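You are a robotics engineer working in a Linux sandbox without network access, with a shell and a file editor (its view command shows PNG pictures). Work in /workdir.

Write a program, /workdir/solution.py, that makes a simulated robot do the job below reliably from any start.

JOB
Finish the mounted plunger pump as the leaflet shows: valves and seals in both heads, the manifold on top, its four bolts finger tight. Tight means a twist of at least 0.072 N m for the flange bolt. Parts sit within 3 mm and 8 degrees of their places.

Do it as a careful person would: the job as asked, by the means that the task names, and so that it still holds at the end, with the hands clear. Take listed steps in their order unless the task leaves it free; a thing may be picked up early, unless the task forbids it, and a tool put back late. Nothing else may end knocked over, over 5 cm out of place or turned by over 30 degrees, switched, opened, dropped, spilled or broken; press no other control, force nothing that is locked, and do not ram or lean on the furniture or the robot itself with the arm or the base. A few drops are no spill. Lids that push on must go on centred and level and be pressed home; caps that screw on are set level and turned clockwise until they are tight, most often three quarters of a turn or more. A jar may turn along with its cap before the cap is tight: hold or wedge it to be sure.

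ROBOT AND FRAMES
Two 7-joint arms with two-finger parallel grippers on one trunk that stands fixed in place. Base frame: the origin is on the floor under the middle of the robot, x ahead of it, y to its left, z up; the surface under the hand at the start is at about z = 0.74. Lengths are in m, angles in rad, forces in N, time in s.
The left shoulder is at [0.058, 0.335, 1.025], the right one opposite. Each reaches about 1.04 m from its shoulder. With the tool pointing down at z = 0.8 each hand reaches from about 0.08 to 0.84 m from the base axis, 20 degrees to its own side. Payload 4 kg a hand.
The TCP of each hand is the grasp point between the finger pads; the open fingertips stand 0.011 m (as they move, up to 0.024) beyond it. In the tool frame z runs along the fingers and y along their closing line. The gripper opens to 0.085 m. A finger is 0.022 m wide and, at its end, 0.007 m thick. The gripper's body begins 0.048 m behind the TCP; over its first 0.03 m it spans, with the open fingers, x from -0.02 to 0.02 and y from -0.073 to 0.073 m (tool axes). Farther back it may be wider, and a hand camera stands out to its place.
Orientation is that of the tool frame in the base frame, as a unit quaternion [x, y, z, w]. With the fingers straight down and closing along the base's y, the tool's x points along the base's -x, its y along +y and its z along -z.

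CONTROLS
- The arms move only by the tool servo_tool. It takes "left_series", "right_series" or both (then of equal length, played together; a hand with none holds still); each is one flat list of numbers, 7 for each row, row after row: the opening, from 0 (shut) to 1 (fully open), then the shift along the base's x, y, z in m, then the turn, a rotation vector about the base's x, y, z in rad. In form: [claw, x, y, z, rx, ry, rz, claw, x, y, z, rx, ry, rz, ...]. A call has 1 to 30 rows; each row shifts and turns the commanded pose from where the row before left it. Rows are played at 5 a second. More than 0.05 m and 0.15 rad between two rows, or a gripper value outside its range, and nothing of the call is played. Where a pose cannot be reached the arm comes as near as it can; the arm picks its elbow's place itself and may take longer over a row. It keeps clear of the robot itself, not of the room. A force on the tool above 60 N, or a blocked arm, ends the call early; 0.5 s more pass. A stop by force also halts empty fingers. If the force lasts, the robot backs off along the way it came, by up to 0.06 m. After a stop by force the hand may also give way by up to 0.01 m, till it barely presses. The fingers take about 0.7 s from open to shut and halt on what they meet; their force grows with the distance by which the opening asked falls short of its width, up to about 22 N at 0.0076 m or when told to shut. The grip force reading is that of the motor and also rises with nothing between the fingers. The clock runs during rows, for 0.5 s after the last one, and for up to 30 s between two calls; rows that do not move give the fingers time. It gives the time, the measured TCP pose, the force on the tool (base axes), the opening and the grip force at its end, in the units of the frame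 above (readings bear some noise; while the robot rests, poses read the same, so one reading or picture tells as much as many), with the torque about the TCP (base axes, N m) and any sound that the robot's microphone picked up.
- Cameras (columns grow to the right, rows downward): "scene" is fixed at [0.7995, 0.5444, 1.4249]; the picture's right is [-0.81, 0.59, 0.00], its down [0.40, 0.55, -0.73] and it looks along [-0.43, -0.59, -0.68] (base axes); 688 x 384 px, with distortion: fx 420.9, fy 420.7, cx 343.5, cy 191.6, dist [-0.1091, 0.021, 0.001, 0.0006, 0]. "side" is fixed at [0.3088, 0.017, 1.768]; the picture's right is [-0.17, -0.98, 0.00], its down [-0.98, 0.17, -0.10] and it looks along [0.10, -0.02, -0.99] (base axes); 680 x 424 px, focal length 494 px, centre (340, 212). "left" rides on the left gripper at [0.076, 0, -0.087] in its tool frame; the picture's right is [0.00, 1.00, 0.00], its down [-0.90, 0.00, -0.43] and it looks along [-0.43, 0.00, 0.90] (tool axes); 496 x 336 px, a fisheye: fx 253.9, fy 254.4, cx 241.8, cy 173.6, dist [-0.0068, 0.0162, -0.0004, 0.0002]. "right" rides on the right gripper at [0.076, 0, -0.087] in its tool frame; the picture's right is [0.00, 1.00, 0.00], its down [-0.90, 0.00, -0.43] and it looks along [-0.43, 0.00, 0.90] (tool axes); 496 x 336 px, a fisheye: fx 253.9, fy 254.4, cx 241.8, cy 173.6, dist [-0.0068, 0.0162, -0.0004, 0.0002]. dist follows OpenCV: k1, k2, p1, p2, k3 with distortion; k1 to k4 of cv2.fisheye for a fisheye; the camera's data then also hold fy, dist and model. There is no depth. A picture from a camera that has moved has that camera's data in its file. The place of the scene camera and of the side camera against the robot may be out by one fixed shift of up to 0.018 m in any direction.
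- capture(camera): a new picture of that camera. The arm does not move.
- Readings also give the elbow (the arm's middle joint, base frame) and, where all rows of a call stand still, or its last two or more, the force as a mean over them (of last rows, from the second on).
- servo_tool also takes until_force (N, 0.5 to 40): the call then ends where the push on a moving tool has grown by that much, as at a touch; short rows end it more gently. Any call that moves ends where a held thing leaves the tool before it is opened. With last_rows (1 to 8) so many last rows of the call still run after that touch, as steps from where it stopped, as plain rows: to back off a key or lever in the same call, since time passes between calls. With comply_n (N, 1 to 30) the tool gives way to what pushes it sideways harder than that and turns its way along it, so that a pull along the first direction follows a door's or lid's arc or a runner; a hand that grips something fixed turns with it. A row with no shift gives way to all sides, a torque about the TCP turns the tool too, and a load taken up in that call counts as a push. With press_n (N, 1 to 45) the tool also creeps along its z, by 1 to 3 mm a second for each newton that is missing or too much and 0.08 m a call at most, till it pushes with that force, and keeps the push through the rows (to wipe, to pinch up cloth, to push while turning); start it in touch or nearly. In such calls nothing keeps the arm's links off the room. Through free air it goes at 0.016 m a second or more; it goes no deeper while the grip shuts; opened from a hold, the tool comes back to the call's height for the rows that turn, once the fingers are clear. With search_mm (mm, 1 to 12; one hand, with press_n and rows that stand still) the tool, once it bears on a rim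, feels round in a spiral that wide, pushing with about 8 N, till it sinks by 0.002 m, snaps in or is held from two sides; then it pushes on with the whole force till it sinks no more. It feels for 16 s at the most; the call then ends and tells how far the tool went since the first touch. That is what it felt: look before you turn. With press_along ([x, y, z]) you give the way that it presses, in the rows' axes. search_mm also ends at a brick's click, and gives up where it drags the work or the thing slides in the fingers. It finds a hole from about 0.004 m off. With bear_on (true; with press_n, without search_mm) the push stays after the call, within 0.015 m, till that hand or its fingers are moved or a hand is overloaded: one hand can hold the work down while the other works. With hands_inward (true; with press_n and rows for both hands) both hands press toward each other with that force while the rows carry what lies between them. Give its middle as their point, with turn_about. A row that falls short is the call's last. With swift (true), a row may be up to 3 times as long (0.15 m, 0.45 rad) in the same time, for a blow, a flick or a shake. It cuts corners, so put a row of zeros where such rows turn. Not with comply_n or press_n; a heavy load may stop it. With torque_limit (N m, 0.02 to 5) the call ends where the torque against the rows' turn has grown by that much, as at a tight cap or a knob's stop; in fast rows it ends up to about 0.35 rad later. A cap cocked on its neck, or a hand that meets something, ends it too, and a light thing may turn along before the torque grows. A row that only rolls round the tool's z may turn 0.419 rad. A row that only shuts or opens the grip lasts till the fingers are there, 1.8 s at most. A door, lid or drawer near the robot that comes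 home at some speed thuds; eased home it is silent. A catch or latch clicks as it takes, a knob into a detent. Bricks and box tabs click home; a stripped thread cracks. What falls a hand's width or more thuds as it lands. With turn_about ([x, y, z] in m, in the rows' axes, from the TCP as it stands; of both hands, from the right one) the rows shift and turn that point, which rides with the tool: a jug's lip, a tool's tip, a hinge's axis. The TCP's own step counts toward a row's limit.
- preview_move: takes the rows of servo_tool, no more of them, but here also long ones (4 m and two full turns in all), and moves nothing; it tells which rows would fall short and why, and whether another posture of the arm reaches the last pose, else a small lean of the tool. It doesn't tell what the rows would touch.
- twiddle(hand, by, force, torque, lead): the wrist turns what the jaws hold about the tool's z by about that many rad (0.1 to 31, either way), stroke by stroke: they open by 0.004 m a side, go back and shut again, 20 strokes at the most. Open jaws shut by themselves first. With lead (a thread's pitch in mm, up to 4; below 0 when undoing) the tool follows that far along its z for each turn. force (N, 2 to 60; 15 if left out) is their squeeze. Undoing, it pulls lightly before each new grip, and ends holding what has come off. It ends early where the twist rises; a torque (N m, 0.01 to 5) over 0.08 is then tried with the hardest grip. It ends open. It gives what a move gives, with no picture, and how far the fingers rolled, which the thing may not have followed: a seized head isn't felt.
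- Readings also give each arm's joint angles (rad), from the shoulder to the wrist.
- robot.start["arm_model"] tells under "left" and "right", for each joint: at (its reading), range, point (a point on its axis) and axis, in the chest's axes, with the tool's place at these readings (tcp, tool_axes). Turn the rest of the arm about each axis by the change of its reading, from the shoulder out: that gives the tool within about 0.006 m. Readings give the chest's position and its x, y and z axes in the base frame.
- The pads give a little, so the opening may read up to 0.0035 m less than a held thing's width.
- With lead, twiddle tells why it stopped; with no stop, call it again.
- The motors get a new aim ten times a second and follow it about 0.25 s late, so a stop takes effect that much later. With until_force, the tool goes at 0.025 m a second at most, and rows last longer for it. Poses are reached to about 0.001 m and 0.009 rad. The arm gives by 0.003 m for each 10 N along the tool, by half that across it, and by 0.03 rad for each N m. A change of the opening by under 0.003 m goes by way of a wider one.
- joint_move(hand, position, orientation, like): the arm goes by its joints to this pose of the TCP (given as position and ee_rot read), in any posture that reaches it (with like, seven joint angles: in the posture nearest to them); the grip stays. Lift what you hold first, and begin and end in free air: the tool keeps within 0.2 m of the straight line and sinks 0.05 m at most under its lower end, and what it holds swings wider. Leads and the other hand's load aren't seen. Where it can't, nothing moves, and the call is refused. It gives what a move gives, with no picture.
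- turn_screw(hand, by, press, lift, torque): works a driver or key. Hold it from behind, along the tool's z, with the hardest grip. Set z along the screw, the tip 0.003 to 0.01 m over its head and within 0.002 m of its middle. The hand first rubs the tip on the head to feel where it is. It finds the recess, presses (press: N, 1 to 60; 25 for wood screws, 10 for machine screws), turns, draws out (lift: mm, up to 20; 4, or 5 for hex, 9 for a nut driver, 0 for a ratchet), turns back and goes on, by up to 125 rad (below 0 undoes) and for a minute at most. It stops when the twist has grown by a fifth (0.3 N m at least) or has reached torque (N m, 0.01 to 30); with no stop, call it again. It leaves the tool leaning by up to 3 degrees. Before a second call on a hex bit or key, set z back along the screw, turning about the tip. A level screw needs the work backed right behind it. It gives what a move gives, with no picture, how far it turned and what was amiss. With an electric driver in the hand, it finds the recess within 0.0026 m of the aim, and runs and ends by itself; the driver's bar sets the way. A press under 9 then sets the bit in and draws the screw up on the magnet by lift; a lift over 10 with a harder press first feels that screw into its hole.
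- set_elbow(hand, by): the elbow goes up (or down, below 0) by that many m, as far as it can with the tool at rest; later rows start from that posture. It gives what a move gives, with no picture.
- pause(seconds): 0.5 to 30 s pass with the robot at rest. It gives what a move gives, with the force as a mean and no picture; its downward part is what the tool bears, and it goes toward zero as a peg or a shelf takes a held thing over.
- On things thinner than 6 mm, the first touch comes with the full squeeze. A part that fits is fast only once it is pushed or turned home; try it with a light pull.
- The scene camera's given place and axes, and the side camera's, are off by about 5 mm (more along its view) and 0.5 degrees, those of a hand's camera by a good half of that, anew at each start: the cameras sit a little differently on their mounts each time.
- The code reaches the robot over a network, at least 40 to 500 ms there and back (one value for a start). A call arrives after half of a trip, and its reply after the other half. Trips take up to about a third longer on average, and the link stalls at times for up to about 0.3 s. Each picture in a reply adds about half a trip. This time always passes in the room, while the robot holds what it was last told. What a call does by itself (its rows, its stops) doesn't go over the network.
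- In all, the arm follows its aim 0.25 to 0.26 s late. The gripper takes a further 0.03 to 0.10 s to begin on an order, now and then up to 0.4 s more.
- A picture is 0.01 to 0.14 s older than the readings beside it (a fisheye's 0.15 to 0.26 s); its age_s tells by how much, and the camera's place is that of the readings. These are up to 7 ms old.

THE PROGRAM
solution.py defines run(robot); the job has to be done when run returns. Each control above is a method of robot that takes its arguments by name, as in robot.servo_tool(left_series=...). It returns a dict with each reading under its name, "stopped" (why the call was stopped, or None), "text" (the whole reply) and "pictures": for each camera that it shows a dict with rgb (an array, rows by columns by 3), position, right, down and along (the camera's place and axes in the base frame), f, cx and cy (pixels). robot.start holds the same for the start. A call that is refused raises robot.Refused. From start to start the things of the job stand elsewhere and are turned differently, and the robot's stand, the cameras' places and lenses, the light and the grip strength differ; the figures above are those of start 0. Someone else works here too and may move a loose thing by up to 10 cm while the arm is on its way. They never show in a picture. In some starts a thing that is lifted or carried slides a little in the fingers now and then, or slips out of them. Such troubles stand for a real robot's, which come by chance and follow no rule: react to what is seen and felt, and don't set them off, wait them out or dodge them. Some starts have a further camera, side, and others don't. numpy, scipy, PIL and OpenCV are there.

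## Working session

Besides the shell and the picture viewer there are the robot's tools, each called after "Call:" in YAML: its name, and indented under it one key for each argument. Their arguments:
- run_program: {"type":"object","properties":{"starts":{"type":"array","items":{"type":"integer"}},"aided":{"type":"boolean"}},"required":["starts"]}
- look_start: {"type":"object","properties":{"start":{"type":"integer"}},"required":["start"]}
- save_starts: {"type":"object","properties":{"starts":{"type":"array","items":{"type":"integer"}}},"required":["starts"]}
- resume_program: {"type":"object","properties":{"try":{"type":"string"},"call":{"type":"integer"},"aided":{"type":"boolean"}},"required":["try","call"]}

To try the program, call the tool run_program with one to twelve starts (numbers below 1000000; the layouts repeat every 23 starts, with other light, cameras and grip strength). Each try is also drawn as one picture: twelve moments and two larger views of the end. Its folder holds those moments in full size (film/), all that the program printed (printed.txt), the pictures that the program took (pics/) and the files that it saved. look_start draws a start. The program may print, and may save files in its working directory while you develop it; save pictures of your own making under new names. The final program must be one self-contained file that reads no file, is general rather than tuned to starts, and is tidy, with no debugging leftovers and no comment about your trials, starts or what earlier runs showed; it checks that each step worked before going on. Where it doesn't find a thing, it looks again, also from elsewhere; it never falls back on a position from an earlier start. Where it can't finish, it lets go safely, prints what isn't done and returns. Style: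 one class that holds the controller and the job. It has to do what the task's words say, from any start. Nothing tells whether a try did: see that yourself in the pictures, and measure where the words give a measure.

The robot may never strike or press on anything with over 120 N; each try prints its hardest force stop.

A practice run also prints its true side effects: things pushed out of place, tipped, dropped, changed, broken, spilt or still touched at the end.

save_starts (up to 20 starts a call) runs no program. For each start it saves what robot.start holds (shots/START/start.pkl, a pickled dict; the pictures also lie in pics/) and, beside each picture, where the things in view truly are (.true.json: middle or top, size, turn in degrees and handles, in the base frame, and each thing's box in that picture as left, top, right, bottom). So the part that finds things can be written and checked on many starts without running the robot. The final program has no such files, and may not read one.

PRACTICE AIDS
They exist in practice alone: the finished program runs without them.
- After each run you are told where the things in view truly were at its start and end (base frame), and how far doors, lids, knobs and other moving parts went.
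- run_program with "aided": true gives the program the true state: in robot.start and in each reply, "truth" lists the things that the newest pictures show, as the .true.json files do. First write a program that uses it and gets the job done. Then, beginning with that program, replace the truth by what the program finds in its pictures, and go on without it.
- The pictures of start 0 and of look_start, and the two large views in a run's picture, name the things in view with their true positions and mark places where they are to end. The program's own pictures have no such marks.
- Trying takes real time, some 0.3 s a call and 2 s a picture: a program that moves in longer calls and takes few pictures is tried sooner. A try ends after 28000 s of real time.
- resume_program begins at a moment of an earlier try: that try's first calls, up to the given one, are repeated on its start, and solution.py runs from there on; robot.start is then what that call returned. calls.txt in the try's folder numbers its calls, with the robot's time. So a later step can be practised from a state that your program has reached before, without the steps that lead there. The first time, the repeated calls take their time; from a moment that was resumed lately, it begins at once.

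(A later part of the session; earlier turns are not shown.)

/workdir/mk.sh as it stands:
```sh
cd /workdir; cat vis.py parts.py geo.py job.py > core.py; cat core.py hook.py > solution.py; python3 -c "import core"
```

```bash
cd /workdir && sh mk.sh && wc -l vis.py parts.py geo.py job.py hook.py && cat vis.py
```

```text
  326 vis.py
  125 parts.py
  432 geo.py
  603 job.py
   38 hook.py
 1524 total
from functools import lru_cache
from itertools import product
from types import SimpleNamespace as Record

import cv2
import numpy as np
from scipy.ndimage import map_coordinates
from scipy.optimize import least_squares
from scipy.spatial.transform import Rotation

TABLE = 0.740
FLANGE = TABLE + 0.081
HEAD_OFFSET = 0.121
HOLE_OFFSET = 0.0271
HOSE_END = (-0.096, -0.083)
KNOB = -0.176
TABLE_EDGE = 0.27
BLOCK_TOP = TABLE + 0.028
BLOCK_HOLES = [(x, y) for x in (0.024, -0.024) for y in (0.024, -0.024)]

# Sizes of the things to fit. width: between the jaws; depth: of the fingertips below the top; rest: height of the top
# over the table; seat and rim: heights of the top, and of the rim that it enters, over the head flanges;
# step: between the yaws at which it can be gripped.
PARTS = {
    "blue": Record(radius=0.0074, height=0.020, width=0.0148, depth=0.010, rest=0.020, seat=-0.008, rim=0.0, step=5),
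    "white": Record(radius=0.0084, height=0.019, width=0.0168, depth=0.0095, rest=0.019, seat=0.011, rim=0.0, step=5),
    "seal": Record(radius=0.0124, height=0.005, width=0.025, depth=0.0055, rest=0.016, seat=0.005, rim=0.011, step=5),
    "bolt": Record(radius=0.0072, height=0.042, width=0.0133, depth=0.011, rest=0.042, seat=0.041, rim=0.024, step=5),
}
MANIFOLD = Record(height=0.024, width=0.015, depth=0.014, rest=0.024, seat=0.024, rim=0.011, step=360, balance=-0.038)
SIZES = {**PARTS, "manifold": MANIFOLD}
PITCH = 0.00125
THREAD = 0.008
TWIST = 0.15

SIDE = {"left": 1, "right": -1}
SHOULDER = {hand: np.array([0.06, 0.33 * side, 1.025]) for hand, side in SIDE.items()}
TIP = 0.024
CAMERA = np.array([0.076, 0.0, -0.087 - TIP])
STROKE = 0.085


def turned(points, yaw):
    """Points (or directions) turned about the vertical; only x and y change."""
    points = np.array(points, float)
    c, s = np.cos(yaw), np.sin(yaw)
    points[..., :2] = points[..., :2] @ np.array([[c, s], [-s, c]])
    return points


def wrapped(angle, period=2 * np.pi):
    return (angle + period / 2) % period - period / 2


def ramp(values, low, high):
    return np.clip((values - low) / (high - low), 0, 1)


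def make_view(picture, hand, opening):
    u, _, vt = np.linalg.svd(np.array([picture[k] for k in ("right", "down", "along")]).T)
    rgb = picture["rgb"].astype(np.float32)
    rows, cols = np.indices(rgb.shape[:2])
    aside = np.abs(cols - picture["cx"])
    clear = (rows < 190) | (aside > 110 + 1.3 * (rows - 190)) | ((rows < 275) & (aside < 850 * opening - 3))
    clear &= np.hypot(rows - picture["cy"], cols - picture["cx"]) < 270
    red, green, blue = np.moveaxis(rgb + 4, -1, 0)
    wooden = clear & (red > 1.15 * green) & (red < 1.8 * green) & (green > 1.2 * blue) & (green > 40)
    wood = np.median(rgb[wooden], 0) if wooden.sum() > 500 else (150, 110, 75)
    return Record(
        hand=hand, tone=np.log((rgb + 4) / np.add(wood, 4)).astype(np.float32),
        soft=cv2.GaussianBlur(16 * np.sqrt(rgb + 4), (0, 0), 0.7), clear=clear.astype(np.float32),
        eye=np.array(picture["position"], float), axes=u @ vt, focal=np.array([picture["f"], picture["fy"]]),
        centre=np.array([picture["cx"], picture["cy"]]), dist=np.array(picture["dist"], float))


def remounted(view, mount):
    """The view with its camera shifted and turned, in its own axes, by the six numbers of mount."""
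    moved = Record(**vars(view))
    moved.eye = view.eye + view.axes @ mount[:3]
    moved.axes = view.axes @ Rotation.from_rotvec(mount[3:]).as_matrix()
    return moved


def project(view, points):
    local = (points - view.eye) @ view.axes
    radius = np.hypot(local[..., 0], local[..., 1]) + 1e-12
    angle = np.arctan2(radius, local[..., 2])
    bent = angle * np.polyval([*view.dist[::-1], 1.0], angle * angle)
    return local[..., :2] * (bent / radius)[..., None] * view.focal + view.centre


def grid(centre, half, step):
    """Points of a level plane through centre: rows run along x, columns along y."""
    half = np.broadcast_to(half, 2)
    x, y = (centre[i] + step * np.arange(-round(half[i] / step), round(half[i] / step) + 1) for i in (0, 1))
    return np.stack(np.broadcast_arrays(x[:, None], y[None], centre[2]), -1)


def plane_pixels(view, plane):
    """Pixels of a grid's points, interpolated between every fourth of them."""
    rows, cols = plane.shape[:2]
    corner, step = plane[0, 0], plane[1, 0, 0] - plane[0, 0, 0]
    x, y = (corner[i] + step * (4 * np.arange(-1, n // 4 + 2) + 1.5) for i, n in enumerate((rows, cols)))
    coarse = project(view, np.stack(np.broadcast_arrays(x[:, None], y[None], corner[2]), -1))
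    return cv2.resize(coarse.astype(np.float32), None, fx=4, fy=4)[4:rows + 4, 4:cols + 4]


def sample(image, pixels):
    return cv2.remap(image, pixels.astype(np.float32), None, cv2.INTER_CUBIC)


def sight(view, plane, pixels):
    """How well the view shows each point of a plane: 0 where it does not, more when near and from above."""
    height = view.eye[2] - plane[0, 0, 2]
    squared = (plane[:, :1, 0] - view.eye[0]) ** 2 + (plane[:1, :, 1] - view.eye[1]) ** 2 + height ** 2
    squared = squared.astype(np.float32)
    return (sample(view.clear, pixels) > 0.9) * (float(height) ** 2 / squared) ** 2 / np.sqrt(squared)


def edge_field(view, plane):
    """Edge directions on a plane as complex numbers of doubled angle, and how well the view shows each point."""
    pixels = plane_pixels(view, plane)
    image = sample(view.soft, pixels)
    scale = view.focal[0] * (plane[1, 0, 0] - plane[0, 0, 0]) / (view.eye[2] - plane[0, 0, 2])
    dx = cv2.Sobel(image, cv2.CV_32F, 0, 1, scale=1 / 8)
    dy = cv2.Sobel(image, cv2.CV_32F, 1, 0, scale=1 / 8)
    xx, yy, xy = (cv2.transform(a * b, np.ones((1, 3))) for a, b in ((dx, dx), (dy, dy), (dx, dy)))
    return (xx - yy + 2j * xy) / (xx + yy + float(6 * scale) ** 2), sight(view, plane, pixels)


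def match(field, outline, step):
    """How well the edges around each point of the field follow the outline: 1 at best, 0 by chance."""
    reach = int(np.abs(outline[:, :2]).max() / step) + 2
    kernel = np.zeros((2 * reach + 1, 2 * reach + 1), np.complex64)
    index = np.rint(outline[:, :2] / step).astype(int) + reach
    np.add.at(kernel, (index[:, 0], index[:, 1]), (outline[:, 2] + 1j * outline[:, 3]) ** 2 / len(outline))
    return sum(cv2.filter2D(np.ascontiguousarray(part(field)), -1, np.ascontiguousarray(part(kernel)),
                            borderType=cv2.BORDER_CONSTANT) for part in (np.real, np.imag))


def arc(radius, count, centre=(0, 0), start=0.0, end=2 * np.pi):
    """Outline of an arc. An outline has a row x, y, normal x, normal y for each point."""
    angle = start + (np.arange(count) + 0.5) / count * (end - start)
    normal = np.c_[np.cos(angle), np.sin(angle)]
    return np.c_[np.array(centre) + radius * normal, normal]


def oval_flange(waist, end, hole):
    """Outline of a two-bolt flange whose holes lie along x."""
    slant = np.arccos((waist - end) / HOLE_OFFSET)
    normal = np.array([np.cos(slant), np.sin(slant)])
    side = np.linspace(waist * normal, end * normal + (HOLE_OFFSET, 0), 14)
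    quarter = np.vstack([arc(hole, 10, (HOLE_OFFSET, 0), 0, np.pi), arc(end, 7, (HOLE_OFFSET, 0), 0, slant),
                         arc(waist, 3, (0, 0), slant, np.pi / 2), np.c_[side, np.tile(normal, (14, 1))]])
    return np.vstack([quarter * (a, b, a, b) for a in (1, -1) for b in (1, -1)])


def both_ends(outline):
    return np.vstack([outline + (0, side * HEAD_OFFSET, 0, 0) for side in (1, -1)])


def polygon(corners, apothem):
    """Outline of a regular polygon with one flat facing x."""
    along = np.linspace(-0.8, 0.8, 48 // corners) * apothem * np.tan(np.pi / corners)
    flat = np.c_[np.full_like(along, apothem), along, np.ones_like(along), np.zeros_like(along)]
    return np.vstack([spun(flat, 2 * np.pi * k / corners) for k in range(corners)])


def spun(outline, yaw):
    return np.c_[turned(outline[:, :2], yaw), turned(outline[:, 2:], yaw)]


MANIFOLD_OUTLINE = oval_flange(0.0174, 0.0092, 0.00435)
HEAD_OUTLINE = np.vstack([MANIFOLD_OUTLINE, arc(0.0088, 40)])
BLOCK_OUTLINE = np.vstack([polygon(4, 0.045), *(arc(0.0046, 12, hole) for hole in BLOCK_HOLES)])


def mean_edge_field(views, plane):
    fields, weights = zip(*(edge_field(view, plane) for view in views))
    return sum(f * w for f, w in zip(fields, weights)) / (sum(weights) + 0.7)


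def placed(outline, pose):
    """Points and normals of an outline laid level at pose (x, y, z, yaw)."""
    flat = np.zeros((len(outline), 1))
    return turned(np.c_[outline[:, :2], flat], pose[3]) + pose[:3], turned(np.c_[outline[:, 2:], flat], pose[3])


def find_flange_pair(views, outline, centre, half):
    """Best pose of two flanges a head's distance apart on the plane through centre, and its score."""
    step = 0.0015
    plane = grid(centre, half, step)
    field = mean_edge_field(views, plane)
    rim = int(HEAD_OFFSET / step) + 1
    rows, cols = field.shape
    best = (None, -1.0)
    for coarse in np.radians(np.arange(-90, 90, 5)):
        single = match(field, spun(outline, coarse), step)
        single = np.pad(cv2.dilate(single, np.ones((3, 3))), rim)
        for yaw in coarse + np.radians(np.arange(-3, 3.1, 1)):
            shift = np.rint(turned([0, HEAD_OFFSET / step], yaw)).astype(int)
            a, b = (single[i:i + rows, j:j + cols] for i, j in (rim + shift, rim - shift))
            _, score, _, (col, row) = cv2.minMaxLoc(a + b + np.minimum(a, b))
            if score / 3 > best[1]:
                best = (np.r_[plane[row, col], yaw], score / 3)
    return best


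def find_edges(view, points, normals, reach):
    """The colour edge nearest to each point along its normal: its pixel, the normal in the picture, its weight."""
    pixels = project(view, points)
    tangent = project(view, points + 1e-4 * turned(normals, np.pi / 2)) - pixels
    across = np.c_[tangent[:, 1], -tangent[:, 0]] / np.linalg.norm(tangent, axis=1)[:, None]
    steps = np.arange(-reach - 1, reach + 1.01, 0.25)
    lines = pixels[:, None] + steps[:, None] * across[:, None]
    colours = np.stack([map_coordinates(view.soft[..., c], [lines[..., 1], lines[..., 0]], order=1)
                        for c in range(3)], -1)
    slope = np.linalg.norm(colours[:, 4:] - colours[:, :-4], axis=-1)
    before, here, after = slope[:, :-2], slope[:, 1:-1], slope[:, 2:]
    steps = steps[3:-3]
    merit = ((here >= after) & (here > before)) * np.sqrt(here) * np.exp(-0.5 * (steps / reach) ** 2)
    pick = np.arange(len(points)), merit.argmax(1)
    a, b, c = before[pick], here[pick], after[pick]
    offset = steps[pick[1]] + 0.25 * np.clip(0.5 * (a - c) / (a - 2 * b + c - 1e-9), -1, 1)
    visible = sample(view.clear, pixels[None])[0] > 0.9
    return pixels + offset[:, None] * across, across, visible * (merit.max(1) > 0) * b / (b + 8)


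def fit_edges(scene, guess, spread, reaches):
    """Adjust the numbers of guess till the outlines follow the edges in the pictures.

    scene(numbers) gives (view, points, normals) for each picture; spread tells how far each number may be off.
    Returns the numbers and, for each picture, which outline points have found their edge.
    """
    guess, spread = np.array(guess, float), np.array(spread, float)
    change = np.zeros(len(guess))

    def misses(trial, edges):
        return [((project(view, points) - pixels) * across).sum(1)
                for (view, points, _), (pixels, across, _) in zip(scene(guess + trial * spread), edges)]

    def residuals(trial, edges):
        return np.concatenate([miss * edge[2] for miss, edge in zip(misses(trial, edges), edges)])

    for reach in reaches:
        edges = [find_edges(*item, reach) for item in scene(guess + change * spread)]
        for _ in range(3):
            miss = residuals(change, edges)
            jacobian = np.stack([(residuals(change + 1e-3 * unit, edges) - miss) / 1e-3
                                 for unit in np.eye(len(guess))], 1)
            weighted = jacobian.T / (1 + (5 * miss / reach) ** 2)
            change -= np.linalg.solve(weighted @ jacobian + np.eye(len(guess)), weighted @ miss + change)
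    found = [(np.abs(miss) < 0.8) & (edge[2] > 0.25) for miss, edge in zip(misses(change, edges), edges)]
    return guess + change * spread, found


def calibrate(views, pump):
    """Fit the pump's pose and both cameras' mounts: first to the middles of the two heads, then to their edges.

    Returns the pose, the mounts, and for each view the share of the better seen head's edges that fit.
    """
    def heads(numbers):
        return np.r_[numbers[:2], FLANGE] + turned([(0, HEAD_OFFSET, 0), (0, -HEAD_OFFSET, 0)], numbers[2])

    def mounts(numbers):
        return {"left": numbers[3:9], "right": numbers[9:]}

    def misses(numbers):
        return np.concatenate([(numbers - guess) / spread, *(
            project(remounted(view, mounts(numbers)[view.hand]), heads(numbers)[end]) - pixel
            for view, end, pixel in middles)])

    def scene(numbers):
        points, normals = placed(both_ends(HEAD_OUTLINE), np.r_[numbers[:2], FLANGE, numbers[2]])
        return [(remounted(view, mounts(numbers)[view.hand]), points, normals) for view in views]

    guess = np.r_[pump[[0, 1, 3]], np.zeros(12)]
    spread = np.array([0.01, 0.01, 0.03] + 2 * [0.003, 0.003, 0.005, 0.005, 0.005, 0.005])
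    middles = []
    for view, (end, head) in product(views, enumerate(heads(guess))):
        seen, score = find_outline([view], HEAD_OUTLINE, head, 0.05, [pump[3]], 0.001)
        if score > 0.3:
            middles.append((view, end, project(view, seen[:3])))
    rough = least_squares(misses, guess, x_scale=spread, loss="cauchy", f_scale=3).x
    numbers, found = fit_edges(scene, rough, spread, (4, 3, 2, 1.5))
    return np.r_[numbers[:2], FLANGE, numbers[2]], mounts(numbers), np.reshape(found, (len(views), 2, -1)).mean(2).max(1)


def mean_tone(views, plane):
    """The colour of a plane's points against that of the wood (logarithms of red, green and blue)."""
    total, weights = 0.0, 1e-3
    for view in views:
        pixels = plane_pixels(view, plane)
        weight = sight(view, plane, pixels)[..., None]
        total, weights = total + weight * sample(view.tone, pixels), weights + weight
    return total / weights


def find_outline(views, outline, centre, half, yaws, step=0.0015):
    """Best pose of an outline on the plane through centre, and its score."""
    plane = grid(centre, half, step)
    field = mean_edge_field(views, plane)
    peaks = [cv2.minMaxLoc(match(field, spun(outline, yaw), step)) for yaw in yaws]
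    best = np.argmax([peak[1] for peak in peaks])
    col, row = peaks[best][3]
    return np.r_[plane[row, col], yaws[best]], peaks[best][1]


def find_leaflet(views, centre, half):
    """Pose of the leaflet's front edge, where paper begins behind wood, and its score."""
    step = 0.004
    plane = grid(centre, half, step)
    tone = mean_tone(views, plane)
    paper = np.minimum(ramp(tone[..., 2], 0.3, 0.6), ramp(tone[..., 2] - tone[..., 0], 0.15, 0.3))
    best = (None, -1.0)
    for yaw in np.radians(np.arange(-60, 61, 1.5)):
        x, y, _ = np.moveaxis(turned(grid((0, 0, 0), 0.27, step), -yaw), -1, 0)
        inside = np.abs(y) < 0.21
        behind, before = inside & (x > 0) & (x < 0.016), inside & (x < 0) & (x > -0.016)
        beside = ~inside & (np.abs(y) < 0.26) & (x > 0) & (x < 0.016)
        kernel = behind / behind.sum() - before / before.sum() - 0.5 * beside / beside.sum()
        scores = cv2.filter2D(paper, -1, kernel, borderType=cv2.BORDER_CONSTANT) * (plane[..., 0] > centre[0])
        _, score, _, (col, row) = cv2.minMaxLoc(scores)
        if score > best[1]:
            best = (np.r_[plane[row, col], yaw], score)
    return best
```

```bash
cd /workdir && cat parts.py
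```

```text
# ---------------------------------------------------------------- the small parts

PART_OUTLINES = {"blue": arc(0.0072, 40), "white": arc(0.0082, 40), "bolt": polygon(6, 0.0065),
                 "seal": np.vstack([arc(0.0124, 40), arc(0.0083, 20)])}


def likeness(kind, tone):
    """How much each tone looks like the top of a part of that kind, from 0 to 1."""
    red, green, blue = np.moveaxis(tone, -1, 0)
    if kind == "blue":
        return ramp(blue - red, 0.8, 1.2)
    if kind == "seal":
        return ramp(-red, 0.1, 0.4) * ramp(blue - red, 1.1, 0.8)
    grey = ramp(blue - red, 0.05, 0.25) * ramp(blue - red, 1.1, 0.8) * ramp(red - green, 0.1, -0.05)
    return grey * ramp(green, 0.1, 0.45) if kind == "white" else grey


def part_scores(views, kind, plane, heights):
    """For each point of a plane, how well edges and colours fit the top of a part of that kind there."""
    step = plane[1, 0, 0] - plane[0, 0, 0]
    edges, colour, weights = 0.0, 0.0, 0.3
    for view in views:
        field, weight = edge_field(view, plane)
        weight = weight * in_sight(view, plane, heights)
        edges, weights = edges + weight * field, weights + weight
        colour = colour + weight * likeness(kind, sample(view.tone, plane_pixels(view, plane)))
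    radius = PARTS[kind].radius
    distance = np.linalg.norm(grid((0, 0, 0), 0.02, step), axis=-1)
    inside = (distance < radius - 0.001) & (distance > (0.009 if kind == "seal" else 0))
    around = (distance > radius + 0.003) & (distance < radius + 0.007)
    contrast = cv2.filter2D(colour / weights, -1, inside / inside.sum() - 0.7 * around / around.sum())
    outline = arc(0.007, 40) if kind == "bolt" else PART_OUTLINES[kind]
    return np.sqrt(np.maximum(match(edges / weights, outline, step), 0) * np.maximum(contrast, 0))


def in_sight(view, plane, heights):
    """Which points of a plane nothing hides from the view."""
    free = ~hidden(heights, view.eye, plane[::4, ::4])
    return np.repeat(np.repeat(free, 4, 0), 4, 1)[:plane.shape[0], :plane.shape[1]]


def peaks(scores, plane, least):
    """The points of a plane that score best in their neighbourhood, with their scores."""
    tops = (scores > least) & (scores == cv2.dilate(scores, np.ones((9, 9))))
    return list(zip(plane[tops], scores[tops]))


def find_parts(views, centre, half, heights):
    """All that looks like a small part standing on the table, in the dish or in the block, best first."""
    seen = []
    for kind, part in PARTS.items():
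        plane = grid((*centre, TABLE + part.rest + 0.001), half, 0.0012)
        ground = height_at(heights, plane)
        free = (ground < TABLE + 0.015) | ((kind == "bolt") & (np.abs(ground - BLOCK_TOP) < 0.001))
        seen += [Record(kind=kind, pose=np.r_[point, 0.0], score=score)
                 for point, score in peaks(free * part_scores(views, kind, plane, heights), plane, 0.3)]
    parts = []
    for part in sorted(seen, key=lambda part: -part.score):
        if all(np.linalg.norm((part.pose - other.pose)[:2]) > 0.014 for other in parts):
            parts.append(part)
    return parts


def locate_part(views, kind, guess, within, heights):
    """Exact pose of the top of a part that two of the views show within that distance of guess, or None."""
    plane = grid(guess, within + 0.02, 0.0006)
    near = np.linalg.norm(plane - guess[:3], axis=-1) <= within
    scores = near * part_scores(views, kind, plane, heights)
    if scores.max() < 0.4:
        return None
    outline, peak = PART_OUTLINES[kind], np.unravel_index(scores.argmax(), scores.shape)
    yaw = 0.0
    if kind == "bolt":
        yaw = find_outline(views, outline, plane[peak], 0.012, np.radians(np.arange(0, 60, 5)), 0.0004)[0][3]

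    def scene(pose):
        return [(view, *placed(outline, pose)) for view in views]

    pose, found = fit_edges(scene, np.r_[plane[peak], yaw], [0.002, 0.002, 0.001, 0.1], (3, 2, 1.5))
    return pose if sum(share.mean() > 0.4 for share in found) > 1 else None


def is_still_there(view, part, maps):
    """Whether the view, unless something hides the part from it, shows it where it was."""
    plane = grid(part.pose, 0.024, 0.0008)
    near = np.linalg.norm(plane - part.pose[:3], axis=-1) < 0.003
    return hidden(maps[7], view.eye, part.pose[:3]) or part_scores([view], part.kind, plane, maps[0])[near].max() > 0.25


def share_like(view, kind, top):
    """How much of the middle of a part's top, if it stood there, has the colour of that kind."""
    return likeness(kind, sample(view.tone, project(view, grid(top, 0.003, 0.0005)))).mean()


def locate_block(views, guess):
    """Exact pose of the bolt block near guess, or None."""
    def scene(pose):
        return [(view, *placed(BLOCK_OUTLINE, pose)) for view in views]

    pose, found = fit_edges(scene, guess, [0.003, 0.003, 1e-4, 0.05], (5, 3, 2, 1.5))
    return pose if max(share.mean() for share in found) > 0.5 else None


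# ---------------------------------------------------------------- the pump's and the manifold's ends

def right_way_round(views, pose, mark, radius):
    """The pose, turned half round if need be so that a round mark lies at that place of its frame."""
    def score(trial):
        plane = grid(trial[:3] + turned(mark, trial[3]), 0.024, 0.001)
        return match(mean_edge_field(views, plane), arc(radius, 60), 0.001)[20:29, 20:29].max()

    return max((pose, pose + (0, 0, 0, np.pi)), key=score)


def locate_manifold(views, guess, rise):
    """Exact pose of a level manifold near guess whose height may be off by rise, or None."""
    outline = both_ends(MANIFOLD_OUTLINE)

    def scene(pose):
        return [(view, *placed(outline, pose)) for view in views]

    pose, found = fit_edges(scene, guess, [0.004, 0.004, rise, 0.03], (6, 4, 3, 2, 1.5))
    return pose if np.reshape(found, (len(views), 2, -1)).mean(2).max(0).min() > 0.45 else None
```

```bash
cd /workdir && cat geo.py
```

```text
# ---------------------------------------------------------------- shapes and clearance

def box(x0, x1, y0, y1):
    return np.array([(x0, y0), (x1, y0), (x1, y1), (x0, y1)], float)


def disc(radius, x=0.0, y=0.0):
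    return arc(radius, 20, (x, y))[:, :2]


def solid(outline, top, underside=-1.0):
    """An upright prism on a convex outline; its heights count from the pose of the thing that it belongs to."""
    return Record(outline=outline, top=top, underside=underside)


def pump_solids():
    oval = cv2.convexHull(MANIFOLD_OUTLINE[:, :2].astype(np.float32))[:, 0]
    half = [(box(-0.063, 0.048, 0, 0.092), -0.073), (box(-0.037, 0.048, 0, 0.042), 0.005),
            (box(0.013, 0.048, 0, 0.050), 0.005), (box(-0.116, -0.076, 0, 0.030), 0.005),
            (box(-0.116, -0.076, 0, 0.038), -0.012), (box(-0.126, -0.116, 0, 0.045), 0.016),
            (box(-0.017, 0.017, 0, 0.088), -0.007), (box(-0.024, 0.024, 0, 0.088), -0.014),
            (box(0, 0.036, 0, 0.100), -0.05), (box(-0.016, 0.016, 0, 0.140), -0.015, -0.054),
            (box(-0.050, 0, 0.080, 0.106), -0.015, -0.045), (box(-0.028, 0.028, 0.134, 0.154), -0.014, -0.054),
            (oval + (0, HEAD_OFFSET), 0.0, -0.012)]
    gearbox = np.array([(-0.076, -0.040), (-0.076, 0.032), (-0.068, 0.048), (-0.037, 0.048),
                        (-0.037, -0.063), (-0.050, -0.063)])
    hose = [solid(disc(0.008, x, np.interp(x, [-0.090, -0.070, -0.045, -0.020], [-0.088, -0.104, -0.116, -0.120])),
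                  -0.039, -0.056) for x in np.linspace(-0.090, -0.020, 12)]
    return ([solid(outline * (1, side), *heights) for outline, *heights in half for side in (1, -1)] + hose
            + [solid(gearbox, 0.008), solid(disc(0.013, 0.023), 0.012), solid(disc(0.0115, *HOSE_END), -0.027, -0.049)])


def manifold_solids():
    oval = cv2.convexHull(MANIFOLD_OUTLINE[:, :2].astype(np.float32))[:, 0]
    return [solid(oval + (0, HEAD_OFFSET), 0.0), solid(oval - (0, HEAD_OFFSET), 0.0),
            solid(box(-0.008, 0.008, KNOB, 0.159), 0.0), solid(disc(0.017, 0, KNOB), 0.024)]


SOLIDS = {kind: [solid(disc(part.radius), 0.0, -part.height - 0.001)] for kind, part in PARTS.items()}
SOLIDS.update(
    pump=pump_solids(), manifold=manifold_solids(), block=[solid(box(-0.046, 0.046, -0.046, 0.046), 0.0)],
    dish=[solid(disc(0.005, *point), 0.0) for point in arc(0.081, 90)[:, :2]] + [solid(disc(0.081), -0.008)],
    leaflet=[solid(box(x - 0.003, 0.196 - x, -0.215, 0.215), 2.75 * (x + 0.004)) for x in np.arange(0, 0.096, 0.004)],
    trunk=[solid(box(-0.2, 0.16, -0.45, 0.45), 1.0)])
MAP_CORNER, MAP_STEP, MAP_SIZE = np.array([0.05, -0.9]), 0.001, (1050, 1800)
LOOSE_TOP = TABLE + 0.05
MARGINS = {0: 8.0, 2: 3.0, 4: 1.0, 7: 0.3, 11: 0.0}  # sideways room in mm, and the cost of having no more


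def painted(background, patches):
    """A map of the table on which each patch, an outline with a value, covers those before it."""
    values = np.full(MAP_SIZE, background, np.float32)
    for outline, value in patches:
        corners = np.rint(16 * (outline - MAP_CORNER)[:, ::-1] / MAP_STEP).astype(np.int32)
        cv2.fillConvexPoly(values, corners, float(value), shift=4)
    return values


def height_maps(things):
    """For each margin, the height of whatever stands within that margin of a point of the table.

    The maps for routes and their stops also keep above any place that a loose part could have been moved to.
    The map "under" tells up to which height there is room beneath what hangs over.
    """
    prisms = [solid(turned(part.outline, thing.pose[3]) + thing.pose[:2], thing.pose[2] + part.top,
                    thing.pose[2] + part.underside) for thing in things for part in SOLIDS[thing.kind]]
    heights = painted(TABLE, [(part.outline, part.top) for part in sorted(prisms, key=lambda part: part.top)])
    under = painted(2.0, [(part.outline, part.underside) for part in sorted(prisms, key=lambda part: -part.underside)])
    maps = {"under": cv2.erode(under, cv2.getStructuringElement(cv2.MORPH_ELLIPSE, (5, 5)))}
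    for margin in range(max(MARGINS) + 1):
        if margin in MARGINS:
            maps[margin] = heights
        heights = cv2.dilate(heights, cv2.getStructuringElement((cv2.MORPH_RECT, cv2.MORPH_CROSS)[margin % 2], (3, 3)))
    return {**maps, "route": np.maximum(maps[7], LOOSE_TOP), "stop": np.maximum(maps[11], LOOSE_TOP)}


def height_at(heights, points):
    index = np.clip(np.rint((points[..., :2] - MAP_CORNER) / MAP_STEP).astype(int), 0, np.subtract(MAP_SIZE, 1))
    return heights[index[..., 0], index[..., 1]]


def is_free(maps, points):
    """Whether all points lie above or beneath whatever stands there."""
    height = points[..., 2]
    beneath = (height > TABLE) & (height < height_at(maps["under"], points))
    return (beneath | (height > height_at(maps[2], points))).all()


@lru_cache
def side_points(kind, levels):
    """Points on the sides of an upright thing, in its own frame, at so many levels from its foot to its top."""
    rims = [(rim_points(part.outline, 0.008), height) for part in SOLIDS[kind]
            for height in np.linspace(-SIZES[kind].height, part.top, levels)]
    return np.vstack([np.c_[rim, np.full(len(rim), height)] for rim, height in rims])


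def surface_points(thing):
    """Points on the sides of a thing where it stands, lifted just off the table."""
    return turned(side_points(thing.kind, 4), thing.pose[3]) + thing.pose[:3] + (0, 0, 0.0005)


def hidden(heights, eyes, point):
    """Whether something stands between each eye and the point."""
    toward = eyes - point
    toward = toward / toward[..., 2:]
    line = point[..., None, :] + np.arange(0.004, 0.11, 0.006)[:, None] * toward[..., None, :]
    return (height_at(heights, line) > line[..., 2]).any(-1)


# ---------------------------------------------------------------- the arms
# A hand's pose is (x, y, z, yaw, tilt): the point between the fingertips, the turn about the vertical (not wrapped),
# and the lean about the closing line. At yaw 0 and tilt 0 the fingers point down and the camera is nearest the robot.

def tool_axes(pose):
    cy, sy, ct, st = np.cos(pose[..., 3]), np.sin(pose[..., 3]), np.cos(pose[..., 4]), np.sin(pose[..., 4])
    return np.stack([np.stack([-ct * cy, -ct * sy, -st], -1), np.stack([-sy, cy, 0 * cy], -1),
                     np.stack([st * cy, st * sy, -ct], -1)], -1)


def raised(pose, by):
    return pose + np.multiply.outer(by, (0, 0, 1, 0, 0))


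def wrist_offset(hand, poses):
    return poses[..., :3] - (TIP + 0.3095) * tool_axes(poses)[..., 2] - SHOULDER[hand]


def reach_slack(hand, poses):
    """How far (m) each pose lies within the arm's reach and away from the other, parked arm; below 0 it does not."""
    fingers, wrist = tool_axes(poses)[..., 2], wrist_offset(hand, poses)
    level, span = np.hypot(wrist[..., 0], wrist[..., 1]), np.linalg.norm(wrist, axis=-1)
    bearing = np.arctan2(wrist[..., 1], wrist[..., 0])
    roll = SIDE[hand] * (poses[..., 3] - bearing)
    pitch = np.arctan2(wrist[..., 2], level) - np.arccos(np.clip((span ** 2 - 0.0782) / (0.6288 * span), -1, 1))
    forearm = np.stack([np.cos(pitch) * np.cos(bearing), np.cos(pitch) * np.sin(bearing), np.sin(pitch)], -1)
    bend = np.arccos((forearm * fingers).sum(-1))
    across = np.minimum(SIDE[hand] * poses[..., 1], SIDE[hand] * (wrist[..., 1] + SHOULDER[hand][1]))
    return np.min([0.712 - span, level - 0.2, across + 0.27,
                   0.1 * (roll - 0.05), 0.1 * (5.55 - roll), 0.1 * (1.98 - bend)], 0)


def nearer_hand(point):
    return "left" if point[1] > 0 else "right"


def yaw_choices(hand, first, degrees):
    """Yaws so many degrees apart over all that the wrist may roll through."""
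    yaws = wrapped(first) + np.radians(np.arange(-720, 721, degrees))
    return yaws[(SIDE[hand] * yaws > -1.4) & (SIDE[hand] * yaws < 6.4)]


def rim_points(corners, spacing):
    """Points along the edges of a polygon."""
    return np.vstack([np.linspace(a, b, int(np.linalg.norm(b - a) / spacing) + 2)[1:]
                      for a, b in zip(corners, np.roll(corners, 1, 0))])


def slab_points(profile, x0, x1, spacing):
    """Points on the rim of a slab that has the profile (y, z) from x0 to x1."""
    rim = rim_points(np.array(profile, float), spacing)
    return np.vstack([np.c_[np.full(len(rim), x), rim] for x in np.linspace(x0, x1, int((x1 - x0) / spacing) + 2)])


@lru_cache
def gripper_points(opening):
    """Points on the gripper, its camera and the wrist, in tool axes from the point between the fingertips."""
    h = opening / 2
    finger = np.vstack([
        slab_points([(h, 0), (h + 0.0075, 0), (h + 0.008, -0.016), (h + 0.015, -0.022), (h + 0.022, -0.04),
                     (h, -0.04)], -0.011, 0.011, 0.007),
        slab_points([(h + 0.001, -0.039), (h + 0.014, -0.039), (0.022, -0.1), (0.007, -0.1)], -0.0198, 0.0198, 0.012),
        slab_points([(h + 0.014, -0.042), (h + 0.027, -0.045), (h + 0.031, -0.051), (0.065, -0.09), (0.065, -0.105),
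                     (0.03, -0.105)], -0.014, 0.014, 0.01)])
    wrist = [np.c_[disc(radius), np.full(20, z)] for z, radius in
             [(-0.102, 0.0375), (-0.13, 0.0375), *((z, 0.05) for z in np.arange(-0.16, -0.34, -0.03))]]
    return np.vstack([finger, finger * (1, -1, 1), *wrist,
                      slab_points(box(-0.03, 0.03, -0.102, -0.072), -0.02, 0.02, 0.015),
                      slab_points(box(-0.022, 0.022, -0.159, -0.094), 0.04, 0.115, 0.02)])


def body_points(poses, body):
    return body @ tool_axes(poses).swapaxes(-1, -2) + poses[:, None, :3]


def headroom(heights, poses, body):
    """For each pose, the least height of the body's points over what stands below them."""
    points = body_points(np.atleast_2d(poses), body)
    return (points[..., 2] - height_at(heights, points)).min(1)


def lift_needed(maps, poses, body):
    """How far each pose has to rise before the hand may travel sideways."""
    return np.maximum(0.012 - headroom(maps["stop"], poses, body), 0)


def pose_costs(hand, poses, body, load, maps):
    """Cost of working at each pose and leaving it upward with the load: tight spots and full stretch cost more."""
    costs = np.full(len(poses), np.inf)
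    ok = np.flatnonzero(reach_slack(hand, poses) > 0)
    ok = ok[headroom(maps[0], poses[ok], body[::9]) > 0.0004]
    for margin, cost in MARGINS.items():
        ok = ok[headroom(maps[margin], poses[ok], body) > 0.0004]
        costs[ok] = cost
    ok = np.flatnonzero(costs < np.inf)
    above = raised(poses[ok], lift_needed(maps, poses[ok], np.vstack([body, load])))
    slack = np.minimum(reach_slack(hand, poses[ok]), reach_slack(hand, above))
    costs[ok] += np.where(slack > 0, np.maximum(0.02 - slack, 0) * 50, np.inf)
    return costs


def between(stops, step, turn):
    """Poses along straight lines through the stops, no further apart than step and turn."""
    legs = []
    for start, end in zip(stops[:-1], stops[1:]):
        count = int(max(np.linalg.norm((end - start)[:3]) / step, np.linalg.norm((end - start)[3:]) / turn)) + 1
        legs.append(np.linspace(start, end, count + 1)[1:])
    return legs


def find_route(hand, start, goal, body, maps):
    """The shortest of a few ways from start to goal that stays in reach and clear of everything, or None."""
    def up_to(pose, height):
        steps = raised(pose, np.linspace(0, max(height - pose[2], 0), 12))
        return steps[max(np.cumprod(reach_slack(hand, steps) > 0.002).sum() - 1, 0)]

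    middle = (start[:2] + goal[:2]) / 2
    home = np.array([0.42, 0.2 * SIDE[hand]])
    spots = [point + share * (home - point) for point in (start[:2], middle, goal[:2]) for share in (0, 0.3, 0.6, 1)]
    routes = [[start, goal]]
    for height in TABLE + np.array([0.06, 0.10, 0.13, 0.16, 0.19, 0.23, 0.29]):
        first, last = up_to(start, height), up_to(goal, height)
        routes.append([start, first, last, goal])
        routes += [[start, first, np.r_[spot, height, start[3:]], np.r_[spot, height, goal[3:]], last, goal]
                   for spot in spots]
    routes.sort(key=lambda stops: np.linalg.norm(np.diff(stops, axis=0)[:, :3], axis=1).sum() + 0.02 * len(stops))
    allowance = min(reach_slack(hand, start), 0) - 0.001
    for stops in routes:
        path = np.vstack(between(stops, 0.012, 0.08))
        if (reach_slack(hand, path).min() > allowance and headroom(maps["route"], path[::4], body).min() > 0.006
                and headroom(maps["route"], path, body).min() > 0.006):
            return [stop for stop, before in zip(stops[1:], stops) if np.abs(stop - before).max() > 1e-6]
    return None


def look_poses(hand, point, maps, body, near, eyes, farther):
    """Free poses from which the hand's camera sees the point, best first.

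    Good ones are close, steep, little turned from the pose near, and well apart from the eyes that saw it before.
    """
    yaw, tilt, back, aside, distance = (values.ravel() for values in np.meshgrid(
        yaw_choices(hand, near[3], 20), (-0.25, 0, 0.25, 0.5),
        (-0.05, 0.15, 0.35), (-0.6, -0.3, 0, 0.3, 0.6), farther + np.array([0.15, 0.18, 0.21, 0.25, 0.3, 0.36])))
    poses = np.c_[np.zeros((len(yaw), 3)), yaw, tilt]
    axes = tool_axes(poses)
    ray = np.einsum("nij,nj->ni", axes, np.c_[-np.sin(back) * np.cos(aside), np.sin(aside), np.cos(back) * np.cos(aside)])
    eye = point - distance[:, None] * ray
    poses[:, :3] = eye - axes @ CAMERA
    costs = 10 * distance + 8 * (1 + ray[:, 2]) + 0.4 * np.abs(yaw - near[3]) + np.abs(tilt - near[4]) + 0.5 * aside ** 2
    for other in eyes:
        costs += 8 * np.maximum(0.5 - np.arccos(np.clip(ray @ (point - other) / np.linalg.norm(point - other), -1, 1)), 0)
    ok = np.flatnonzero((reach_slack(hand, poses) > 0.005) & (ray[:, 2] < -0.6))
    costs[ok] += 5 * hidden(maps[0], eye[ok], point) + 2 * hidden(maps[7], eye[ok], point + (0, 0, 0.002))
    ok = ok[np.argsort(costs[ok])]
    for begin in range(0, len(ok), 60):
        batch = poses[ok[begin:begin + 60]]
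        yield from batch[lift_needed(maps, batch, body) == 0]


# ---------------------------------------------------------------- grips
# A grip tells how a hand holds an upright thing: the hand's tilt, its turn against the thing, the offset of the
# fingertips from the thing's middle along the hand's heading, their depth below its top, and the opening to come with.

def grip_poses(top, grip, yaws):
    yaws = np.atleast_1d(yaws)
    return np.c_[top[0] + grip.offset * np.cos(yaws), top[1] + grip.offset * np.sin(yaws),
                 np.full(len(yaws), top[2] - grip.depth), yaws, np.full(len(yaws), grip.tilt)]


def load_points(kind, grip):
    """Points on the underside of a held thing, in tool axes from the point between the fingertips."""
    pose = grip_poses(np.zeros(3), grip, grip.turn)[0]
    return (side_points(kind, 1) - pose[:3]) @ tool_axes(pose)


def grips(kind, hands, degrees, gaps, holds):
    """Grips for each hand, tilt either way, gap beside the thing and hold (turn, offset, depth, cost), best first."""
    tilts = np.radians(sorted({side * angle for angle in degrees for side in (1, -1)}))
    return sorted((Record(hand=hand, tilt=tilt, turn=turn, offset=offset, depth=depth,
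                          opening=SIZES[kind].width + 2 * gap, cost=cost + 5 * abs(tilt) + 150 * (0.007 - gap))
                   for hand, tilt, gap, (turn, offset, depth, cost) in product(hands, tilts, gaps, holds)),
                  key=lambda grip: grip.cost)


def tube_holds(spots, weight):
    """Holds across the manifold's tube at these distances from its point of balance."""
    return [(side * np.pi / 2, side * (MANIFOLD.balance + spot), MANIFOLD.depth, weight * abs(spot))
            for side in (1, -1) for spot in spots]


def carrying_grips(kind, hands):
    if kind == "manifold":
        return grips(kind, hands, (0, 8, 15, 22), (0.007, 0.004), tube_holds((0, 0.012, -0.008), 60))
    depth = SIZES[kind].depth
    holds = [(np.pi / 2, offset, deep, 200 * abs(offset) + 300 * (depth - deep))
             for offset in (0, 0.005, -0.005) for deep in {depth, min(depth, 0.006)}]
    return grips(kind, hands, (0, 8, 15, 22, 30, 38, 45), (0.007, 0.004), holds)


def sliding_grips(kind, hands):
    if kind == "manifold":
        return grips(kind, hands, (0, 15, 30), (0.007,), tube_holds((0, 0.025, -0.02, 0.05, -0.045, 0.075, 0.1), 20))
    holds = [(0.0, offset, SIZES[kind].height - 0.0115, 200 * abs(offset)) for offset in (0, 0.003, -0.003)]
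    return grips(kind, hands, (0, 30, 45, 60), (0.005, 0.003), holds)


def pick_poses(thing, grip, maps):
    """Poses at which the grip can be taken, and their costs."""
    square = thing.pose[3] + grip.turn
    poses = grip_poses(thing.pose, grip, yaw_choices(grip.hand, square, SIZES[thing.kind].step))
    costs = pose_costs(grip.hand, poses, gripper_points(grip.opening), load_points(thing.kind, grip), maps)
    if thing.kind == "bolt":
        costs += 4 * np.abs(wrapped(poses[:, 3] - square, np.pi / 3))
    if thing.kind == "manifold":
        sides = surface_points(thing)
        costs += min((cost for margin, cost in MARGINS.items()
                      if margin and height_at(maps[margin], sides).max() < TABLE + 0.001), default=np.inf)
    return poses, costs


def seat_poses(seat, grip, maps):
    """Poses at which the held thing is in its seat, or as deep as the fingertips allow, and their costs."""
    size = SIZES[seat.kind]
    poses = grip_poses(seat.pose, grip, yaw_choices(grip.hand, seat.pose[3] + grip.turn, max(size.step, 10)))
    poses[:, 2] = np.maximum(poses[:, 2], seat.floor + 0.001 + 0.011 * abs(np.sin(grip.tilt)))
    return poses, pose_costs(grip.hand, poses, gripper_points(size.width + 0.006), load_points(seat.kind, grip), maps)


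def effort(start, poses):
    """Cost of the way from start to each of the poses."""
    return 0.1 * np.abs(poses[:, 3] - start[3]) + np.linalg.norm(poses[:, :3] - start[:3], axis=1)


def plan_carry(thing, seat, maps, hands):
    """The cheapest grip with which one of the hands takes the thing to the seat, with the pose to take it at."""
    best = Record(cost=np.inf, thing=thing)
    for grip in carrying_grips(thing.kind, hands):
        if grip.cost >= best.cost:
            break
        picks, costs = pick_poses(thing, grip, maps)
        if costs.min() == np.inf:
            continue
        seats, seat_costs = seat_poses(seat, grip, maps)
        costs += grip.cost + effort(hands[grip.hand], picks)
        costs += (seat_costs + 0.1 * np.abs(seats[:, 3] - picks[:, 3:4])).min(1)
        if costs.min() < best.cost:
            pose = picks[costs.argmin()]
            best = Record(cost=costs.min(), thing=thing, grip=grip, entry=pose, pose=pose)
    return best


def free_shifts(thing, maps, hands):
    """Ways to slide a thing over the table to where it is easily gripped: cost, direction and shift, best first."""
    shifts, sides, easiest = [], surface_points(thing), carrying_grips(thing.kind, hands)[:4]
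    for length, direction in product((0.025, 0.04, 0.06, 0.08), np.radians(np.arange(0, 360, 7.5))):
        shift = turned([length, 0, 0], direction)
        swept = sides + np.arange(0.004, length + 0.004, 0.004)[:, None, None] * shift / length
        if swept[..., 0].min() > min(TABLE_EDGE, sides[:, 0].min()) and is_free(maps, swept):
            moved = Record(kind=thing.kind, pose=thing.pose + np.r_[shift, 0])
            shifts.append((min(pick_poses(moved, grip, maps)[1].min() for grip in easiest) + 20 * length, direction, shift))
    return sorted(shifts, key=lambda shift: shift[0])


def plan_slide(thing, maps, hands):
    """The cheapest way to slide a thing out of a tight spot.

    The hand comes down on the manifold and draws it aside; it reaches for a valve along the table and draws it back.
    """
    best, choices = Record(cost=np.inf), sliding_grips(thing.kind, hands)
    for later, direction, shift in free_shifts(thing, maps, hands):
        for grip in choices:
            if later + grip.cost >= best.cost:
                break
            across = thing.kind == "manifold"
            yaws = yaw_choices(grip.hand, *((thing.pose[3] + grip.turn, 360) if across else (direction, 180)))
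            poses, body = grip_poses(thing.pose, grip, yaws), gripper_points(grip.opening)
            ends = poses + np.r_[shift, 0, 0]
            entries = poses if across else ends
            costs = np.maximum(*(pose_costs(grip.hand, at, body, body[:0], maps) for at in (entries, ends)))
            costs += later + grip.cost + effort(hands[grip.hand], poses)
            for cost, entry, pose, end in zip(costs, entries, poses, ends):
                path = np.linspace(pose, end, 20)
                if (cost < best.cost and reach_slack(grip.hand, path).min() > 0
                        and is_free(maps, body_points(path, body))):
                    best = Record(cost=cost, thing=thing, grip=grip, entry=pose if across else entry, pose=pose, shift=shift)
    return best


def plan_touch(point, opening, maps, hands):
    """The hand and the upright pose in which its fingertips rest on a point."""
    best = Record(cost=np.inf)
    for hand, start in hands.items():
        poses = grip_poses(point, Record(offset=0.0, depth=-0.001, tilt=0.0), yaw_choices(hand, start[3], 10))
        body = gripper_points(opening)
        costs = pose_costs(hand, poses, body, body[:0], maps) + effort(start, poses)
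        if costs.min() < best.cost:
            best = Record(cost=costs.min(), hand=hand, pose=raised(poses[costs.argmin()], -0.001))
    return best


def plan_strokes(bolt, maps):
    """The hand, the pose to begin each stroke at, and the stroke (whole flats, clockwise) for turning a bolt."""
    best = Record(cost=np.inf)
    for hand in SIDE:
        square = bolt.pose[3] + np.pi / 2
        yaws = yaw_choices(hand, square, 10)
        poses = grip_poses(bolt.pose, Record(offset=0.0, depth=0.0065, tilt=0.0), yaws)
        costs = pose_costs(hand, poses, gripper_points(PARTS["bolt"].width + 0.009), np.zeros((0, 3)), maps)
        for first, flats in product(np.flatnonzero(np.abs(wrapped(yaws - square, np.pi / 3)) < 0.01), (3, 2, 1)):
            if first >= 6 * flats:
                cost = costs[first - 6 * flats:first + 1].max() + 3 / flats + abs(bolt.pose[1] - SHOULDER[hand][1])
                cost += 0.02 * abs(yaws[first])
                if cost < best.cost:
                    best = Record(cost=cost, hand=hand, pose=poses[first], stroke=flats * np.pi / 3)
    return best


def is_seated(pose, seat):
    """Whether a part at that pose lies well within what its seat allows."""
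    swing = HEAD_OFFSET * abs(wrapped(pose[3] - seat.pose[3])) if seat.kind == "manifold" else 0
    return np.linalg.norm((pose - seat.pose)[:2]) + swing < 0.0028 and abs(pose[2] - seat.pose[2]) < 0.0018
```

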